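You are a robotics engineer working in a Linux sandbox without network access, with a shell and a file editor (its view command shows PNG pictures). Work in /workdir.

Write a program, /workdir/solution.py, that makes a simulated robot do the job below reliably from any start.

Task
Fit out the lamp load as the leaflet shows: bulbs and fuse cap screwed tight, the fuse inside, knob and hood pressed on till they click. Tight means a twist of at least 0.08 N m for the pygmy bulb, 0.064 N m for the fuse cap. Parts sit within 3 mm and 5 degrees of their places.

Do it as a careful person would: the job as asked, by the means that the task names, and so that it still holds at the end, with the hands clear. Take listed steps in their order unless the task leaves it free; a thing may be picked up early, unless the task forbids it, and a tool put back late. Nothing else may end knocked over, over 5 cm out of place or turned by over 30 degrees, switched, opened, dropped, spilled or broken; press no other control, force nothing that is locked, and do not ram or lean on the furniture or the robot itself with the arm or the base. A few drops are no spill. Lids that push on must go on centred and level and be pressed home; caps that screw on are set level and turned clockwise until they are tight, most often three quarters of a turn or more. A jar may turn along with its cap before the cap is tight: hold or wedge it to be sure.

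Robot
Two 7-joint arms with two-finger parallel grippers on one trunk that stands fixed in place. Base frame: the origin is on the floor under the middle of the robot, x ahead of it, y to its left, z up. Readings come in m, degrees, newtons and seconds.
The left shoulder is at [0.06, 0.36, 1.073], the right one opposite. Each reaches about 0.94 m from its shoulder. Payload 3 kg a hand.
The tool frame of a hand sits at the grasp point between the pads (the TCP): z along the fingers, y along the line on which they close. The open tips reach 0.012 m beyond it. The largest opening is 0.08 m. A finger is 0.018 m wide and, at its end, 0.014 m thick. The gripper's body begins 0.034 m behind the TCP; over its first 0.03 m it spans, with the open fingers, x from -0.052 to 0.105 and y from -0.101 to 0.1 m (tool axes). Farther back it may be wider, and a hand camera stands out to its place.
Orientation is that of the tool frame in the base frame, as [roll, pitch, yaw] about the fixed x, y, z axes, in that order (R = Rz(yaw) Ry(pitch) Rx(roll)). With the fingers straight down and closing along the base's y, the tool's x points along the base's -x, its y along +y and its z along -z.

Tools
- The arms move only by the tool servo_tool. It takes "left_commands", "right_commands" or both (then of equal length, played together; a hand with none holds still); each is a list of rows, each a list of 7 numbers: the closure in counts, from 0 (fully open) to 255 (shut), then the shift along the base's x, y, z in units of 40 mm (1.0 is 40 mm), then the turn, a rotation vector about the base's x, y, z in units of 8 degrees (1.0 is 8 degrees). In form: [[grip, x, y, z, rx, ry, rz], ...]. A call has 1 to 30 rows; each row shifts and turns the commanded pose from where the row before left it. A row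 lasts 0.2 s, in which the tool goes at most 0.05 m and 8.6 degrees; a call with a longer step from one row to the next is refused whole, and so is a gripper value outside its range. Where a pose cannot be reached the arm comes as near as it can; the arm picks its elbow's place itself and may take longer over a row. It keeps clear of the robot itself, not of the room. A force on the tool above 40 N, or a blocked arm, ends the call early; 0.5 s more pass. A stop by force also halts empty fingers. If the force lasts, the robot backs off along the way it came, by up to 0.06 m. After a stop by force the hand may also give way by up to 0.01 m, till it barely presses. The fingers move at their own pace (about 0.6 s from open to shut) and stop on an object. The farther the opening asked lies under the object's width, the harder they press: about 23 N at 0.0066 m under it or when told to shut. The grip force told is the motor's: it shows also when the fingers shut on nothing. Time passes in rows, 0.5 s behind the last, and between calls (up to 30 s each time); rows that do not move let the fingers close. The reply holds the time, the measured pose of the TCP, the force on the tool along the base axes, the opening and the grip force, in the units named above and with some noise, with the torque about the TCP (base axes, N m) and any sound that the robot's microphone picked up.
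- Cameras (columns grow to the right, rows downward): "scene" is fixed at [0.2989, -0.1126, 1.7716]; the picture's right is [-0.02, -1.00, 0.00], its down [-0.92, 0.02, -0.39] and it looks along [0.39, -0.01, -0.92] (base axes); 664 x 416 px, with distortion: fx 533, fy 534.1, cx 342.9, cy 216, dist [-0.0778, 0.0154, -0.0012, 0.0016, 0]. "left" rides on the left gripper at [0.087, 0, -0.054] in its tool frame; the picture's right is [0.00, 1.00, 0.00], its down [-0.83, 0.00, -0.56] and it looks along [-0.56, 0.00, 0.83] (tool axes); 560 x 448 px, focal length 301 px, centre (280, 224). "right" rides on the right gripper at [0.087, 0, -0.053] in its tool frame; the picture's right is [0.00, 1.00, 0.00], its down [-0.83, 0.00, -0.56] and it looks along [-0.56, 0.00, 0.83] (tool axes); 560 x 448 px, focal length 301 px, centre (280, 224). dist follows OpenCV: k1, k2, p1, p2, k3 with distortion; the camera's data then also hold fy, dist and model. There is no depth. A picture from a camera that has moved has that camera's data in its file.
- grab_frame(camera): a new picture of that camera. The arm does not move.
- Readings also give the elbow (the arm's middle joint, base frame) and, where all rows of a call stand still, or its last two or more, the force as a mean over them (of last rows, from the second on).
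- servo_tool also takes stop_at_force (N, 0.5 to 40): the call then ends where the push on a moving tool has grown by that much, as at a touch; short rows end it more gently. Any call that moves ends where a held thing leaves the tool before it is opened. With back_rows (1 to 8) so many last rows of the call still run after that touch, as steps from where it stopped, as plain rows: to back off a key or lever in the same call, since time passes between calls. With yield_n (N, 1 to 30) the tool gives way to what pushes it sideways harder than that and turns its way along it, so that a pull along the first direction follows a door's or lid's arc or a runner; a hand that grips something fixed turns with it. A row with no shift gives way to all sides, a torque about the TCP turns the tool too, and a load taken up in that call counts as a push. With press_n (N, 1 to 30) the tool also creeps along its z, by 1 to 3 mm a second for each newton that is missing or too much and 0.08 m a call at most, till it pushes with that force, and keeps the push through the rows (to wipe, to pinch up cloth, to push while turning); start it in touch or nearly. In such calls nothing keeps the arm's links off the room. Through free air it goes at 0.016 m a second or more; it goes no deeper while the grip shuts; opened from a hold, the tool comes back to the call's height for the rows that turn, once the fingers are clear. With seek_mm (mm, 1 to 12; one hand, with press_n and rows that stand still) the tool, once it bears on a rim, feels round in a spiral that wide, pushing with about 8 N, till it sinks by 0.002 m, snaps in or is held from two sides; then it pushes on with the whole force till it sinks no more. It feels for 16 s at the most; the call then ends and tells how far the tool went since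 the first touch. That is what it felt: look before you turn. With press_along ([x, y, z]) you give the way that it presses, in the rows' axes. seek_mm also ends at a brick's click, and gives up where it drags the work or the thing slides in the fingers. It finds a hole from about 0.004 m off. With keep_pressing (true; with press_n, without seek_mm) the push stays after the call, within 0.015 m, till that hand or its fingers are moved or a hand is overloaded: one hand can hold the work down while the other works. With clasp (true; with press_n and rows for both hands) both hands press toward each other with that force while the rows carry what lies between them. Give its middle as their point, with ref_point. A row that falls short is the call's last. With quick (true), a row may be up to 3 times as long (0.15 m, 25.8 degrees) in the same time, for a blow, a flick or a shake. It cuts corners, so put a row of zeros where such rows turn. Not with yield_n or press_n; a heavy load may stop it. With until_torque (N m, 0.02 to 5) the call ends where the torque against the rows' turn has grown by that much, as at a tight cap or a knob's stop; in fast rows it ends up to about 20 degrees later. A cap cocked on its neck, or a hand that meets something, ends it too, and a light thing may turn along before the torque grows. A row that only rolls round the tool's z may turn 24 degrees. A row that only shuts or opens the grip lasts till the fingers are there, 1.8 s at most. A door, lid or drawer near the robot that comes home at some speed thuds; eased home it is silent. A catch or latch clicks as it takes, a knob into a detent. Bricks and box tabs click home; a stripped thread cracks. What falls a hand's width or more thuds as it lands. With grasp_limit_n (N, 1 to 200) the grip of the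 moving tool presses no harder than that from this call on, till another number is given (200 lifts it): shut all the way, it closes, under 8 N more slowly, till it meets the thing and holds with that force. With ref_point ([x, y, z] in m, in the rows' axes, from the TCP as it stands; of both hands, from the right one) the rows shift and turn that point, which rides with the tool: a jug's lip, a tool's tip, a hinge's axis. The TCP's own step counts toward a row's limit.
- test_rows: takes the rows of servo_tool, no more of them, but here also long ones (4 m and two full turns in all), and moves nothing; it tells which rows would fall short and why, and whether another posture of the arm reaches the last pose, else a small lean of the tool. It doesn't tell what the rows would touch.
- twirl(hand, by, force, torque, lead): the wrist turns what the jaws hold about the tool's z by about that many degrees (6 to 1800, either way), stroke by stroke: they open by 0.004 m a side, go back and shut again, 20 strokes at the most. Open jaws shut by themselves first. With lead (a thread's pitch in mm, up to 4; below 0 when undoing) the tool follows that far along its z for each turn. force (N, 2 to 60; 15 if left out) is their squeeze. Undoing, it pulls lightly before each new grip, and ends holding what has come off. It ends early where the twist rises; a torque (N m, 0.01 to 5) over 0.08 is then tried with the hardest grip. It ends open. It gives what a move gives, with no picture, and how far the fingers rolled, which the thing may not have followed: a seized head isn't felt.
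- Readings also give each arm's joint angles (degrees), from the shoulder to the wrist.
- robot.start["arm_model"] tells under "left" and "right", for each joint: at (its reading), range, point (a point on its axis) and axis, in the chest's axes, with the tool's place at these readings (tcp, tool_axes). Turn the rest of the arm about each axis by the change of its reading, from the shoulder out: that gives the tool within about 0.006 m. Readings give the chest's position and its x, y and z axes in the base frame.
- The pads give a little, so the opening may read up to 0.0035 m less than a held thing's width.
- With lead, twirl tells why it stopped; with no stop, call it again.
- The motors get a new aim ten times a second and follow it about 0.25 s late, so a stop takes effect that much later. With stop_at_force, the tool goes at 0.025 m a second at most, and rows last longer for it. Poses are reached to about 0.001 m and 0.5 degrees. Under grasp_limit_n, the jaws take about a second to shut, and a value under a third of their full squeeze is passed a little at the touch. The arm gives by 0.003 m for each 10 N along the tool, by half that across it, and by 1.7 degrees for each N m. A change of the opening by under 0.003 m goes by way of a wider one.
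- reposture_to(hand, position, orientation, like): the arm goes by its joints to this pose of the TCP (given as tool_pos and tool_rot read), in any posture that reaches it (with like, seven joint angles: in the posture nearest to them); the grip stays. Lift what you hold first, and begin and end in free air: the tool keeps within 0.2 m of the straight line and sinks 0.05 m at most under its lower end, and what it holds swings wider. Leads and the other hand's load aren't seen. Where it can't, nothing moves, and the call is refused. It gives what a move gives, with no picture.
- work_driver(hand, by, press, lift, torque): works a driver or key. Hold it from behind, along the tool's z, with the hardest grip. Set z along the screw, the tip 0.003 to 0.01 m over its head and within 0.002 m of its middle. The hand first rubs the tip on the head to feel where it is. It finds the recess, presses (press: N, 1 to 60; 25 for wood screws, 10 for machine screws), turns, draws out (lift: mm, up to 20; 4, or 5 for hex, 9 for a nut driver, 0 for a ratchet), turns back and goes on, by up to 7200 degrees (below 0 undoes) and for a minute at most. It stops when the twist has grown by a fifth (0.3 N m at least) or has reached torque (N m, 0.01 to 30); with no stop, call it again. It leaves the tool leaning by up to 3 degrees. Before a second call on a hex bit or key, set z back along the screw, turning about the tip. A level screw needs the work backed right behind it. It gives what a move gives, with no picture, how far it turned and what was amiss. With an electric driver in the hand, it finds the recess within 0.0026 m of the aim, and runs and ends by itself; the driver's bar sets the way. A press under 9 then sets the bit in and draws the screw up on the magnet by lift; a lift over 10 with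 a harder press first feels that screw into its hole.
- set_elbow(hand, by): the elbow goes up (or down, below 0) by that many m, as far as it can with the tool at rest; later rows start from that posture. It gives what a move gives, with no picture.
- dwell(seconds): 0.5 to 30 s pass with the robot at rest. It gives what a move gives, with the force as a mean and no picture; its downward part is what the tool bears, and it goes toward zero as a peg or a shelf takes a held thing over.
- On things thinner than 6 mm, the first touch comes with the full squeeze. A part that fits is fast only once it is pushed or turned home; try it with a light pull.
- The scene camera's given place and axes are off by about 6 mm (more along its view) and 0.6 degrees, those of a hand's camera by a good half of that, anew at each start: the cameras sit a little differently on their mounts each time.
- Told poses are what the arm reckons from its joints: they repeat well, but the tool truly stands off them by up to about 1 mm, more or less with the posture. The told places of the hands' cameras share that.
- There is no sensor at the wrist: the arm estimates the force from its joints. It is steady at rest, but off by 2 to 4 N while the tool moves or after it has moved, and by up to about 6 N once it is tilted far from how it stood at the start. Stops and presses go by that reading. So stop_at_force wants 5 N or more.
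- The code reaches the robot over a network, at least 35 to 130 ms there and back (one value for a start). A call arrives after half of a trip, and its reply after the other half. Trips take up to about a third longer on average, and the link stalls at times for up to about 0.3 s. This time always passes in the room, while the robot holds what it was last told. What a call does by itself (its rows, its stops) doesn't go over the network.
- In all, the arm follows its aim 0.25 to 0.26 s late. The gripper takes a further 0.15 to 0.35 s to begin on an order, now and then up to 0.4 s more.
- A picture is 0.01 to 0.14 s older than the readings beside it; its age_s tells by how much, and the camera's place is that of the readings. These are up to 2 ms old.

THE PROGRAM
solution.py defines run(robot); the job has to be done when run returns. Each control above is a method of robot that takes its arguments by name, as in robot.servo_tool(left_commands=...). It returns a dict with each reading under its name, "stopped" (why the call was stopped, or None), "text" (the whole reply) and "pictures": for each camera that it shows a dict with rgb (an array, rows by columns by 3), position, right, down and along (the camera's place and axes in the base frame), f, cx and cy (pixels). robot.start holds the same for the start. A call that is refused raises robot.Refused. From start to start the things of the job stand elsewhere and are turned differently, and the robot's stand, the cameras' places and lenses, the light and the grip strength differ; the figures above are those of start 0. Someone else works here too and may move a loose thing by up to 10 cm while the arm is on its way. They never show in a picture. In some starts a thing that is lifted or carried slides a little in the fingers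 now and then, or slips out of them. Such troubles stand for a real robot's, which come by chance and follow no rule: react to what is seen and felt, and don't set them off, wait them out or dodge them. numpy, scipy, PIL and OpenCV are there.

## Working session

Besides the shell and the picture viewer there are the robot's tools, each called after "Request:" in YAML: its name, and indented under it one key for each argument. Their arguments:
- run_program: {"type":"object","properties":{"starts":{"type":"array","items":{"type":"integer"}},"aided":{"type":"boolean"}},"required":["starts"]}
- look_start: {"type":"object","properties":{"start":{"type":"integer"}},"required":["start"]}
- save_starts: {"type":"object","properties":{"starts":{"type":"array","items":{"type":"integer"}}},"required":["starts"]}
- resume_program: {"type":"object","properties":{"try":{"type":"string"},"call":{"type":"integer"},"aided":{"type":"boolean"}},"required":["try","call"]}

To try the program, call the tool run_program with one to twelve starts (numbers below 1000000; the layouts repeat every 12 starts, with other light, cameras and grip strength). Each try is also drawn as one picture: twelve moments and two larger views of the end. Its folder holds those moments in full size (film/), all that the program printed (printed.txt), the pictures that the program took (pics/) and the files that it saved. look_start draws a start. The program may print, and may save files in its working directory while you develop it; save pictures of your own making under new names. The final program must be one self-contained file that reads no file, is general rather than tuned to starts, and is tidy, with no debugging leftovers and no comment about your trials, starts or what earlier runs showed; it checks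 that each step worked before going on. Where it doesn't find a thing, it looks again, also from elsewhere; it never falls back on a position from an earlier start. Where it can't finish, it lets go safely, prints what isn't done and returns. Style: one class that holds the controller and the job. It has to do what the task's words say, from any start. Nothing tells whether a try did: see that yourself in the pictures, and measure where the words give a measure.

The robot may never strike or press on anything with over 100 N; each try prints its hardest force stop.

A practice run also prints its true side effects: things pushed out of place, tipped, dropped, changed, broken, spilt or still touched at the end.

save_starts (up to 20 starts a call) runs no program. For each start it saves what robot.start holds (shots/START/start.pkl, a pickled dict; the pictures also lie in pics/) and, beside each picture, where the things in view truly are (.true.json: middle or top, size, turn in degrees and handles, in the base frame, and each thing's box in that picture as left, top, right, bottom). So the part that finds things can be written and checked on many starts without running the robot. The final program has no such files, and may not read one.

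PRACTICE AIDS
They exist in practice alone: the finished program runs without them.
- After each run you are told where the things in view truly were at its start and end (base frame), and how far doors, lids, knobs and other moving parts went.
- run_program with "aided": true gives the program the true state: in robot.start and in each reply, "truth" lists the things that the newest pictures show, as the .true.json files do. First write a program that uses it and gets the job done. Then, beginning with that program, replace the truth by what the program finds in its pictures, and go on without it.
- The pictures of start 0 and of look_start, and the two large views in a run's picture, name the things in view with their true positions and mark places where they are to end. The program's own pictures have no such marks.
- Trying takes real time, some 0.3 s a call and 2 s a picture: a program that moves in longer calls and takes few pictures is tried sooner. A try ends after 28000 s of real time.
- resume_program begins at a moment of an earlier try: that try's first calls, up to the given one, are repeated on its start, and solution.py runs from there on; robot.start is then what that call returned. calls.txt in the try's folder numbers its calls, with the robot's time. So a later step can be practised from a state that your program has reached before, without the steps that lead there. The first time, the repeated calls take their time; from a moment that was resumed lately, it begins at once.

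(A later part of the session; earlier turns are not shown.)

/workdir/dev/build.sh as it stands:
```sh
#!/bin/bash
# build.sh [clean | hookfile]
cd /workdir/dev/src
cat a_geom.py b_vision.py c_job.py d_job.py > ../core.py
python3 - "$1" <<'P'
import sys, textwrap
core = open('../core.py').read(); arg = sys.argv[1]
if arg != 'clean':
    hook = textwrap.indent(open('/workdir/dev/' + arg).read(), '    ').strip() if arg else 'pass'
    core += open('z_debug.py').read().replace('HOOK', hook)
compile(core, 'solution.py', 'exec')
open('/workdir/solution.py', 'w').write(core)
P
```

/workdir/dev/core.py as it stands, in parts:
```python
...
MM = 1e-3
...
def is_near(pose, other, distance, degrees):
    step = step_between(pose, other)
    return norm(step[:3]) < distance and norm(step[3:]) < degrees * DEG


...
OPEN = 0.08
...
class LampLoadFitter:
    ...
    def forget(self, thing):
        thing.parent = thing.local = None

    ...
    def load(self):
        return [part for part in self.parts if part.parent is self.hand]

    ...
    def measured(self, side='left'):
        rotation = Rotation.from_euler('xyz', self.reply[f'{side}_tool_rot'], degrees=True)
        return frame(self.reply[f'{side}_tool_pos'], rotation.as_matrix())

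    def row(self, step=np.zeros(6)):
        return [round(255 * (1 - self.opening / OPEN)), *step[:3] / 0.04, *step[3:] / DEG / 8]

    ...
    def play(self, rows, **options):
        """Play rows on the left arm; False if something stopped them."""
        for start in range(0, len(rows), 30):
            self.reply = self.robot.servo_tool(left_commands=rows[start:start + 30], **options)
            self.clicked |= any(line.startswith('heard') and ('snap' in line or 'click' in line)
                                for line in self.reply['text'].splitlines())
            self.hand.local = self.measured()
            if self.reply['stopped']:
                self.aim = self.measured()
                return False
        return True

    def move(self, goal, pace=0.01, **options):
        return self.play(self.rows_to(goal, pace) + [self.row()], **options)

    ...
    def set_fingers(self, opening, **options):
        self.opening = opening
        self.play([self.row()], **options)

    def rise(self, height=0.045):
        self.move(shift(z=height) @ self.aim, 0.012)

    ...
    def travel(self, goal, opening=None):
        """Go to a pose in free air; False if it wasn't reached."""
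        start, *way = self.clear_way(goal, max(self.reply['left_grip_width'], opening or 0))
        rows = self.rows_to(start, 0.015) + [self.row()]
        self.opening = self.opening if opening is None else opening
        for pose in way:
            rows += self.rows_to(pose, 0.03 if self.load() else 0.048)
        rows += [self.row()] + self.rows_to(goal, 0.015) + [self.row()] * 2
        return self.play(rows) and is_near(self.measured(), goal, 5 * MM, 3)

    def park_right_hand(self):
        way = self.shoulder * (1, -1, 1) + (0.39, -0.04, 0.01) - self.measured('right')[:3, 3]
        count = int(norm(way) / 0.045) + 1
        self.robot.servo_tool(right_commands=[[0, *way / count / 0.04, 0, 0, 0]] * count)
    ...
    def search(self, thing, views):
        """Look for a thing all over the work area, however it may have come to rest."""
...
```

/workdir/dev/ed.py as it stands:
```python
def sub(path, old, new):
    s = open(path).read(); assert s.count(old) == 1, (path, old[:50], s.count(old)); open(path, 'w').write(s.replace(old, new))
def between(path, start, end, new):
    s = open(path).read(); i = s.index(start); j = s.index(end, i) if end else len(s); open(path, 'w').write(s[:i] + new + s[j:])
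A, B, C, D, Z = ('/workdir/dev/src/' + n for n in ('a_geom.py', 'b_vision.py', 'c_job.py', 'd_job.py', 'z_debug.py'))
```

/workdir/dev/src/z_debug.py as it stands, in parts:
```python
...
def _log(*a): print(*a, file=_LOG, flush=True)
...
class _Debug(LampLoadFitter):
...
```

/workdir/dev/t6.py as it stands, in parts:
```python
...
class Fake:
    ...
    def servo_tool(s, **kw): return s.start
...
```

```bash
cd /workdir/dev; cat > /tmp/e3.py <<'E'
import sys; sys.path.insert(0, '/workdir/dev')
from ed import *
sub(C, """            if self.reply['stopped']:
                self.aim = self.measured()
                return False
        return True
""", """            if self.reply['stopped']:
                break
        fell_short = norm(self.reply['left_contact_force']) < 6 and not is_near(self.measured(), self.aim, 4 * MM, 3)
        if self.reply['stopped'] or fell_short:
            self.aim = self.measured()
        return not (self.reply['stopped'] or fell_short)
""")
sub(C, '''"""Play rows on the left arm; False if something stopped them."""''', '''"""Play rows on the left arm; False if they were stopped or fell short, and the arm goes on from there."""''')
sub(C, "        return self.play(rows) and is_near(self.measured(), goal, 5 * MM, 3)\n", "        return self.play(rows)\n")
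E
python3 /tmp/e3.py; grep -h "off " ../runs/023_*/log.txt ../runs/020_*/log.txt ../runs/019_*/log.txt | python3 -c "
import sys, re, numpy as np
for l in sys.stdin:
    m = re.search(r'F (\S+) (\S+) (\S+) .* off (\S+) (\S+) (\S+)\|(\S+) (\S+) (\S+)', l); v = np.array(m.groups(), float)
    if (np.linalg.norm(v[3:6]) > 2.5 or np.linalg.norm(v[6:]) > 2) and 'stopped' not in l: print(l[:170].rstrip())
" | head -40
cat > h_drop.py <<'E'
def _skip(s, part): s.set_fingers(part.width + 7 * MM); s.rise(); part.done = True
_Debug.screw = _skip
_rng = np.random.default_rng(int(robot.start['left_tool_pos'][0] * 1e4) + SEED)
_travel = _Debug.travel; _dropped = []
def _drop(s, goal, opening=None):
    part = (s.load() or [None])[0]
    if part is None or any(p is part for p in _dropped): return _travel(s, goal, opening)
    _dropped.append(part)
    if _rng.random() > 0.5: return _travel(s, goal, opening)
    def play(rows, **o):
        del s.play
        k = int(_rng.integers(2, len(rows) - 2)); _log('DROP', part.name, k, len(rows))
        rows = [r if i < k else [round(255 * (1 - (part.width + 3 * MM) / OPEN))] + r[1:] for i, r in enumerate(rows)]
        s.aim = s.measured(); s.opening = part.width + 3 * MM
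        s.reply = s.robot.servo_tool(left_commands=(rows[:k + 3] + [s.row()])[:30]); s.opening = 0
        s.reply = s.robot.servo_tool(left_commands=[s.row()]); s.aim = s.hand.local = s.measured()
        return False
    s.play = play
    return _travel(s, goal, opening)
_Debug.travel = _drop
_asm = _Debug.assemble
def _try(s, part):
    try: _asm(s, part)
    except RuntimeError as e:
        _log('FAILED', e); print('FAILED', e); part.done = True
        if s.load(): s.set_fingers(OPEN); s.forget(part)
_Debug.assemble = _try
E
sed -i 's/SEED/1/' h_drop.py; ./build.sh h_drop.py
```

```text
   #310 702s servo2  (813.7 76.3 849.0) 30/-91 F 3.7 -3.4 0.7 Mz -0.05 w52.9 27.3 off 0.7 -0.4 2.4|-0.0 0.3 0.3 ['heard: snap']
```

```bash
cd /workdir/dev; cat > /tmp/e4.py <<'E'
import sys; sys.path.insert(0, '/workdir/dev')
from ed import *
sub(C, """            if self.reply['stopped']:
                break
        fell_short = norm(self.reply['left_contact_force']) < 6 and not is_near(self.measured(), self.aim, 4 * MM, 3)
        if self.reply['stopped'] or fell_short:
            self.aim = self.measured()
        return not (self.reply['stopped'] or fell_short)
""", """            if self.reply['stopped']:
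                self.aim = self.measured()
                return False
        return True
""")
sub(C, '''"""Play rows on the left arm; False if they were stopped or fell short, and the arm goes on from there."""''', '''"""Play rows on the left arm; False if something stopped them."""''')
sub(C, """[self.row()] * 2
        return self.play(rows)
""", """[self.row()] * 2
        reached = self.play(rows) and is_near(self.measured(), goal, 3 * MM, 2)
        if not reached:
            self.aim = self.measured()
        return reached
""")
E
python3 /tmp/e4.py; ./build.sh h_drop.py
```

```text
(no output)
```

Request:
run_program:
  starts: [29,30,31,32]
  aided: true

```text
start 29: the program ran to its end; ended at 352 s after 185 calls; force stops 0; side effects: none; picture: runs/025_start29/film.png
truly, at the start (base frame, m): slim fuse middle [0.902, 0.221, 0.76], turned -92.0 degrees; pygmy bulb middle [0.761, 0.226, 0.771], turned -92.0 degrees; pygmy bulb middle [0.808, 0.225, 0.771], turned -92.0 degrees; pygmy bulb middle [0.855, 0.223, 0.771], turned -92.0 degrees; fuse cap middle [0.671, 0.075, 0.753], turned -86.0 degrees; cream knob middle [0.701, 0.025, 0.749], turned -88.0 degrees; amber hood middle [0.781, -0.106, 0.78], turned 9.0 degrees; soldering iron middle [0.66, 0.5, 0.802], turned 0.0 degrees; iron cord middle [0.658, 0.429, 0.767]; iron rest middle [0.671, 0.5, 0.789], turned -90.0 degrees; brass wool middle [0.7, 0.6, 0.783], slid to -0.0 (shut 0.0, open 0.012); temperature dial middle [0.836, 0.499, 0.79], turned to 0.0 degrees (shut 0.0, open 240.0); brass wool pot middle [0.7, 0.6, 0.775], turned -90.0 degrees; bulb rack middle [0.831, 0.224, 0.748], turned -92.0 degrees; soldering station switch middle [0.855, 0.553, 0.798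], slid to 0.0 (shut 0.0, open 0.01); solder reel middle [0.8, 0.6, 0.771], turned -65.0 degrees
truly, at the end (base frame, m): pygmy bulb middle [0.817, 0.016, 0.822], turned -153.0 degrees; pygmy bulb middle [0.818, 0.104, 0.822], turned -148.0 degrees; pygmy bulb middle [0.906, 0.108, 0.752], turned 174.0 degrees; fuse cap middle [0.767, 0.119, 0.803], turned -143.0 degrees; cream knob middle [0.766, 0.003, 0.79], turned -78.0 degrees; amber hood middle [0.817, 0.06, 0.817], turned -91.0 degrees; lamp load case middle [0.795, 0.06, 0.772], turned -90.0 degrees; bulb rack middle [0.831, 0.224, 0.748], turned -92.0 degrees
truly, parts that move: brass wool slides from 0 (shut) to 12 (open) mm: -0 at the start, -0 to -0 on the way, -0 at the end; temperature dial turns from 0 (shut) to 240 (open) degrees: 0 at the start, 0 to 0 on the way, 0 at the end; soldering station switch slides from 0 (shut) to 10 (open) mm: 0 at the start, 0 to 0 on the way, 0 at the end; top drawer unit drawer slides from 0 (shut) to 485 (open) mm: 0 at the start, 0 to 0 on the way, 0 at the end; bottom left parts cabinet drawer slides from 0 (shut) to 125 (open) mm: 0 at the start, 0 to 0 on the way, 0 at the end; middle left parts cabinet drawer slides from 0 (shut) to 125 (open) mm: 0 at the start, 0 to 0 on the way, 0 at the end; middle drawer unit drawer slides from 0 (shut) to 485 (open) mm: 0 at the start, 0 to 0 on the way, 0 at the end
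FAILED the bulb cannot be gripped where it is
t 352 wall 382 calls 185

start 30: the program ran to its end; ended at 443 s after 208 calls; force stops 0; side effects: load bulb0 broken; picture: runs/025_start30/film.png
truly, at the start (base frame, m): slim fuse middle [0.831, 0.23, 0.76], turned -88.0 degrees; pygmy bulb middle [0.69, 0.224, 0.771], turned -88.0 degrees; pygmy bulb middle [0.737, 0.226, 0.771], turned -88.0 degrees; pygmy bulb middle [0.784, 0.228, 0.771], turned -88.0 degrees; fuse cap middle [0.657, 0.118, 0.753], turned -69.0 degrees; cream knob middle [0.688, 0.022, 0.749], turned -58.0 degrees; amber hood middle [0.792, -0.093, 0.78], turned -12.0 degrees; iron cord middle [0.658, 0.429, 0.767]; soldering iron middle [0.66, 0.5, 0.802], turned 0.0 degrees; iron rest middle [0.671, 0.5, 0.789], turned -90.0 degrees; bulb rack middle [0.76, 0.227, 0.748], turned -88.0 degrees; brass wool middle [0.7, 0.6, 0.783], slid to -0.0 (shut 0.0, open 0.012); temperature dial middle [0.836, 0.499, 0.79], turned to 0.0 degrees (shut 0.0, open 240.0); brass wool pot middle [0.7, 0.6, 0.775], turned -90.0 degrees; lamp load case middle [0.795, 0.06, 0.772], turned -90.0 degrees; soldering station switch middle [0.855, 0.553, 0.798], slid to 0.0 (shut 0.0, open 0.01)
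truly, at the end (base frame, m): slim fuse middle [0.783, 0.146, 0.793], turned -103.0 degrees; pygmy bulb middle [7.476, -3.715, -59.999], turned 120.0 degrees; pygmy bulb middle [0.817, 0.104, 0.822], turned -143.0 degrees; pygmy bulb middle [0.785, 0.175, 0.751], turned -73.0 degrees; fuse cap middle [0.728, 0.095, 0.752], turned -10.0 degrees; cream knob middle [0.766, 0.002, 0.79], turned -34.0 degrees; amber hood middle [0.817, 0.06, 0.817], turned -90.0 degrees; bulb rack middle [0.76, 0.228, 0.748], turned -88.0 degrees; lamp load case middle [0.795, 0.06, 0.772], turned -90.0 degrees
truly, parts that move: brass wool slides from 0 (shut) to 12 (open) mm: -0 at the start, -0 to -0 on the way, -0 at the end; temperature dial turns from 0 (shut) to 240 (open) degrees: 0 at the start, 0 to 0 on the way, 0 at the end; soldering station switch slides from 0 (shut) to 10 (open) mm: 0 at the start, 0 to 0 on the way, 0 at the end; top drawer unit drawer slides from 0 (shut) to 485 (open) mm: 0 at the start, 0 to 0 on the way, 0 at the end; top left parts cabinet drawer slides from 0 (shut) to 125 (open) mm: 0 at the start, 0 to 0 on the way, 0 at the end; middle drawer unit drawer slides from 0 (shut) to 485 (open) mm: 0 at the start, 0 to 0 on the way, 0 at the end
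FAILED the bulb cannot be gripped where it is
FAILED the bulb cannot be gripped where it is
FAILED the fuse was not found
FAILED the fuse cap cannot be gripped where it is
t 443 wall 506 calls 208

start 31: the program ran to its end; ended at 436 s after 204 calls; force stops 0; side effects: load bulb1 broken; picture: runs/025_start31/film.png
truly, at the start (base frame, m): slim fuse middle [0.83, 0.195, 0.76], turned -104.0 degrees; pygmy bulb middle [0.693, 0.23, 0.771], turned -104.0 degrees; pygmy bulb middle [0.739, 0.219, 0.771], turned -104.0 degrees; pygmy bulb middle [0.784, 0.207, 0.771], turned -104.0 degrees; fuse cap middle [0.657, 0.048, 0.753], turned -72.0 degrees; cream knob middle [0.674, -0.024, 0.749], turned -115.0 degrees; amber hood middle [0.81, -0.09, 0.78], turned -10.0 degrees; soldering iron middle [0.66, 0.5, 0.802], turned 0.0 degrees; iron cord middle [0.658, 0.429, 0.767]; iron rest middle [0.67, 0.5, 0.789], turned -90.0 degrees; lamp load case middle [0.795, 0.06, 0.772], turned -90.0 degrees; bulb rack middle [0.761, 0.213, 0.748], turned -104.0 degrees; brass wool middle [0.7, 0.6, 0.783], slid to -0.0 (shut 0.0, open 0.012); brass wool pot middle [0.7, 0.6, 0.775], turned -90.0 degrees
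truly, at the end (base frame, m): pygmy bulb middle [0.661, 0.072, 0.753], turned 22.0 degrees; pygmy bulb middle [7.474, -4.694, -60.004], turned -92.0 degrees; pygmy bulb middle [0.813, 0.21, 0.767], turned 177.0 degrees; fuse cap middle [0.766, 0.118, 0.804], turned -153.0 degrees; cream knob middle [0.766, 0.002, 0.79], turned -114.0 degrees; amber hood middle [0.73, -0.096, 0.766], turned -34.0 degrees; bulb rack middle [0.761, 0.213, 0.748], turned -104.0 degrees; iron cord middle [0.658, 0.429, 0.767]; lamp load case middle [0.795, 0.06, 0.772], turned -90.0 degrees
truly, parts that move: brass wool slides from 0 (shut) to 12 (open) mm: -0 at the start, -0 to -0 on the way, -0 at the end; top drawer unit drawer slides from 0 (shut) to 485 (open) mm: 0 at the start, 0 to 0 on the way, 0 at the end; temperature dial turns from 0 (shut) to 240 (open) degrees: 0 at the start, 0 to 0 on the way, 0 at the end; soldering station switch slides from 0 (shut) to 10 (open) mm: 0 at the start, 0 to 0 on the way, 0 at the end; top left parts cabinet drawer slides from 0 (shut) to 125 (open) mm: 0 at the start, 0 to 0 on the way, 0 at the end; middle drawer unit drawer slides from 0 (shut) to 485 (open) mm: 0 at the start, 0 to 0 on the way, 0 at the end
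FAILED the bulb cannot be gripped where it is
FAILED the bulb was not found
FAILED the bulb cannot be gripped where it is
FAILED the fuse cannot be gripped where it is
FAILED the hood was not found
t 436 wall 507 calls 204

start 32: the program ran to its end; ended at 410 s after 223 calls; force stops 0; side effects: none; picture: runs/025_start32/film.png
truly, at the start (base frame, m): slim fuse middle [0.806, 0.219, 0.76], turned -85.0 degrees; pygmy bulb middle [0.666, 0.206, 0.771], turned -85.0 degrees; pygmy bulb middle [0.713, 0.211, 0.771], turned -85.0 degrees; pygmy bulb middle [0.759, 0.215, 0.771], turned -85.0 degrees; fuse cap middle [0.705, 0.08, 0.753], turned -124.0 degrees; cream knob middle [0.671, 0.028, 0.749], turned -129.0 degrees; amber hood middle [0.737, -0.087, 0.78], turned 0.0 degrees; soldering iron middle [0.66, 0.5, 0.802], turned 0.0 degrees; iron cord middle [0.658, 0.429, 0.767]; lamp load case middle [0.795, 0.06, 0.772], turned -90.0 degrees; bulb rack middle [0.735, 0.213, 0.748], turned -85.0 degrees; iron rest middle [0.671, 0.5, 0.789], turned -90.0 degrees
truly, at the end (base frame, m): pygmy bulb middle [0.816, 0.017, 0.822], turned -116.0 degrees; pygmy bulb middle [0.778, 0.099, 0.788], turned -13.0 degrees; pygmy bulb middle [0.816, 0.061, 0.823], turned -170.0 degrees; fuse cap middle [0.766, 0.119, 0.804], turned 155.0 degrees; cream knob middle [0.765, 0.003, 0.79], turned -109.0 degrees; amber hood middle [0.816, 0.061, 0.817], turned -90.0 degrees; bulb rack middle [0.735, 0.213, 0.748], turned -85.0 degrees; iron cord middle [0.658, 0.429, 0.767]; lamp load case middle [0.794, 0.061, 0.772], turned -90.0 degrees
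truly, parts that move: top drawer unit drawer slides from 0 (shut) to 485 (open) mm: 0 at the start, 0 to 0 on the way, 0 at the end; temperature dial turns from 0 (shut) to 240 (open) degrees: 0 at the start, 0 to 0 on the way, 0 at the end; soldering station switch slides from 0 (shut) to 10 (open) mm: 0 at the start, 0 to 0 on the way, 0 at the end; middle drawer unit drawer slides from 0 (shut) to 485 (open) mm: 0 at the start, 0 to 0 on the way, 0 at the end
FAILED the bulb cannot be gripped where it is
t 410 wall 492 calls 223
```

```bash
cd /workdir/runs; for r in 025_start29 025_start30 025_start31 025_start32; do echo == $r; python3 - $r <<'E'
import sys, re
L = open(sys.argv[1] + '/log.txt').read().split('\n')
on = False
for i, l in enumerate(L):
    if l.startswith('DROP'):
        on = True; print(l, re.search(r'\(.*?\)', L[i + 1]).group(0), re.findall(r"heard[^']*", L[i + 1] + L[i + 2]))
    elif on and (l.startswith((' search', 'FAILED')) or l.startswith(('>> pick', '>> put_down', '>> set_in', '>> check'))):
        print('   ', re.sub(r'None( [\d.]+/\d+)*', '', l)[:150])
        if l.startswith(('FAILED', '>> check')): on = False
    if l.startswith('>> survey') and False: on = False
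E
done 2>&1 | cut -c1-150 | grep -v "leaflet" | head -120
```

```text
== 025_start29
DROP bulb 11 21 (820.2 77.2 905.4) ['heard: thud']
    >> set_in bulb #61 142s wall 172
     search bulb ->  (930.9 111.2 744.8) h-173.5 t77.3  err(-1.3 0.2 -1.3) true yaw 174.0 tilt 78 cpu 8.1
    >> pick bulb #71 161s wall 194
    FAILED the bulb cannot be gripped where it is
DROP knob 3 13 (727.7 15.6 810.0) []
    >> set_in knob #127 260s wall 276
     search knob ->  (702.5 25.5 739.3) h0.2 t0.0  err(0.5 0.5 -1.0) true yaw -88.0 tilt 0 cpu 1.1
    >> pick knob #137 279s wall 292
    >> set_in knob #145 293s wall 304
    >> check_seated knob #155 306s wall 323
== 025_start30
DROP bulb 7 20 (758.2 112.6 850.1) []
    >> set_in bulb #23 73s wall 111
     search bulb ->  (676.7 164.0 752.7) h-67.0 t90.5  err(0.2 0.2 -0.6) true yaw 23.0 tilt 90 cpu 7.0
    >> pick bulb #33 92s wall 133
    FAILED the bulb cannot be gripped where it is
DROP bulb 10 21 (810.3 94.6 905.7) []
    >> set_in bulb #66 156s wall 185
     search bulb ->  (806.8 187.6 744.5) h-150.3 t76.5  err(0.1 0.6 -0.2) true yaw -73.0 tilt 77 cpu 12.5
    >> pick bulb #76 175s wall 212
    FAILED the bulb cannot be gripped where it is
DROP fuse 10 17 (767.0 118.4 837.1) []
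    >> set_in fuse #90 208s wall 234
     search fuse ->  LOST  TRUE [([0.783, 0.145, 0.793], 0)] cpu 14.5
     search fuse ->  LOST  TRUE [([0.783, 0.145, 0.793], 0)] cpu 15.8
    FAILED the fuse was not found
DROP fuse cap 8 15 (765.9 118.1 846.4) ['heard: crash']
    >> set_in fuse cap #125 304s wall 342
     search fuse cap ->  (729.4 109.0 750.7) h-94.9 t89.6  err(0.3 0.7 -1.2) true yaw -10.0 tilt 89 cpu 5.9
    >> pick fuse cap #135 323s wall 368
    FAILED the fuse cap cannot be gripped where it is
DROP knob 9 12 (765.9 3.1 824.8) []
    >> set_in knob #147 350s wall 393
     search knob ->  (765.6 2.6 781.1) h-90.0 t0.2  err(-0.3 0.5 -1.1) true yaw -36.0 tilt 0 cpu 0.9
    >> pick knob #157 369s wall 415
    >> set_in knob #165 382s wall 427
    >> check_seated knob #176 395s wall 445
== 025_start31
DROP bulb 12 20 (806.6 32.0 862.3) []
    >> set_in bulb #23 73s wall 116
     search bulb ->  (650.4 96.8 752.8) h-67.6 t90.0  err(-0.4 -0.1 -0.2) true yaw 22.0 tilt 90 cpu 7.5
     search fuse cap ->  (641.5 53.2 739.6) h-0.2 t0.0  err(-0.5 0.2 -0.1) true yaw -64.0 tilt 0 
    >> pick bulb #33 92s wall 139
    FAILED the bulb cannot be gripped where it is
DROP bulb 3 15 (767.5 175.6 833.4) ['heard: crash']
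    >> set_in bulb #45 120s wall 159
     search bulb ->  LOST  TRUE [([0.661, 0.072, 0.753], 90), ([7.474, -4.694, -60.004], 98), ([0.784, 0.207, 0.771], 0)] cpu 9.6
     search bulb ->  LOST  TRUE [([0.661, 0.072, 0.753], 90), ([7.474, -4.694, -60.004], 98), ([0.784, 0.207, 0.771], 0)] cpu 15.0
    FAILED the bulb was not found
DROP bulb 5 16 (801.6 125.1 860.7) []
    >> set_in bulb #80 206s wall 243
     search bulb ->  (807.4 234.0 758.2) h-78.4 t72.8  err(-0.4 -1.3 -0.8) true yaw 177.0 tilt 73 cpu 6.0
    >> pick bulb #90 225s wall 264
    FAILED the bulb cannot be gripped where it is
DROP knob 3 13 (719.4 -10.6 815.8) []
    >> set_in knob #130 292s wall 334
     search knob ->  (689.8 -18.7 739.6) h-0.3 t0.0  err(-0.2 0.3 -0.6) true yaw -115.0 tilt 0 cpu 0.9
    >> pick knob #140 311s wall 355
    >> set_in knob #148 323s wall 367
    >> check_seated knob #166 342s wall 397
DROP hood 7 20 (805.1 -14.0 892.8) []
    >> set_in hood #182 365s wall 423
     search hood ->  LOST  TRUE [([0.73, -0.096, 0.766], 90)] cpu 14.2
     search hood ->  LOST  TRUE [([0.73, -0.096, 0.766], 90)] cpu 12.8
    FAILED the hood was not found
== 025_start32
DROP bulb 12 20 (805.1 30.9 862.6) []
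    >> set_in bulb #24 74s wall 116
     search bulb ->  (779.0 65.8 776.7) h-1.4 t0.5  err(-0.3 0.8 -0.4) true yaw -63.0 tilt 0 cpu 5.9
    >> pick bulb #34 93s wall 137
    >> set_in bulb #42 110s wall 148
    >> pick bulb #59 135s wall 172
    >> set_in bulb #67 147s wall 182
DROP bulb 8 16 (805.5 116.1 859.6) []
    >> set_in bulb #69 152s wall 186
     search bulb ->  (792.7 130.1 785.0) h-118.8 t82.2  err(-0.2 0.7 -0.3) true yaw -26.0 tilt 82 cpu 11.3
    >> pick bulb #79 172s wall 212
    FAILED the bulb cannot be gripped where it is
```

```bash
cd /workdir/dev; ./build.sh h_noscrew.py; cat > ev.py <<'E'
# events of runs: anything off the normal path
import sys, re, glob
for run in sorted(sum((glob.glob('/workdir/runs/' + a + '*') for a in sys.argv[1:]), []), key=lambda r: (r[:17], int(r.split('start')[1]))):
    L = open(run + '/log.txt').read().split('\n'); out = []; began = False; step = ''; counts = {}
    for l in L:
        if l.startswith('>>'):
            step = ' '.join(l.split('#')[0].split()[1:]); began |= step.startswith('survey'); counts[step] = counts.get(step, 0) + 1
        if not began: continue
        n = re.match(r'\s+#(\d+)', l)
        if n: call = n.group(1)
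        if '-> False' in l and 'LOST' not in l: out.append('#%s %s: %s' % (call, step, ' '.join(l.split('(')[0].split()[:-2]) + ' ' + ''.join(re.findall(r'err\(.*?\)', l))))
        elif l.startswith(' search'): out.append('#%s %s' % (call, l.split('->')[0].strip() + ' ' + (''.join(re.findall(r'err\(.*?\)|tilt \d+|LOST', l)))))
        elif 'left the tool' in l or re.search('heard: (?!snap)', l) or ('stopped in' in l and 'stop_at_force' not in l and 'until_torque' not in l): out.append('#%s %s: %s %s' % (call, step, re.search(r'\(.*?\)', l).group(0), l.split('[')[-1][:70]))
        elif l.startswith(('FAILED', 'DROP')): out.append(l)
    extra = {k: v for k, v in counts.items() if v > (3 if 'bulb' in k else 2 if k == 'press' else 1) or k.startswith('put_down')}
    print(run.split('/')[-1], L[-2][:20], 'NOT ALL DONE' if 'False' in L[-2] or 'END' not in L[-2] else '', extra or '', 'snaps', sum('heard: snap' in l for l in L))
    for o in out: print('    ', o[:170])
E
python3 ev.py 023 025_start32
```

```text
023_start17 END 703s wall 1022 [   snaps 2
023_start25 END 713s wall 1038 [   snaps 2
025_start32 END 410s wall 492 [T  {'survey bulb': 5, 'pick bulb': 5, 'set_in bulb': 6, 'survey hood': 2, 'pick hood': 2} snaps 2
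     DROP bulb 12 20
     #34 search bulb err(-0.3 0.8 -0.4)tilt 0
     DROP bulb 8 16
     #79 search bulb err(-0.2 0.7 -0.3)tilt 82
     FAILED the bulb cannot be gripped where it is
     #184 pick hood: track hood -> False err(-75.5 30.9 -1.8)
     #194 search hood err(-0.2 0.5 -1.3)tilt 0
```

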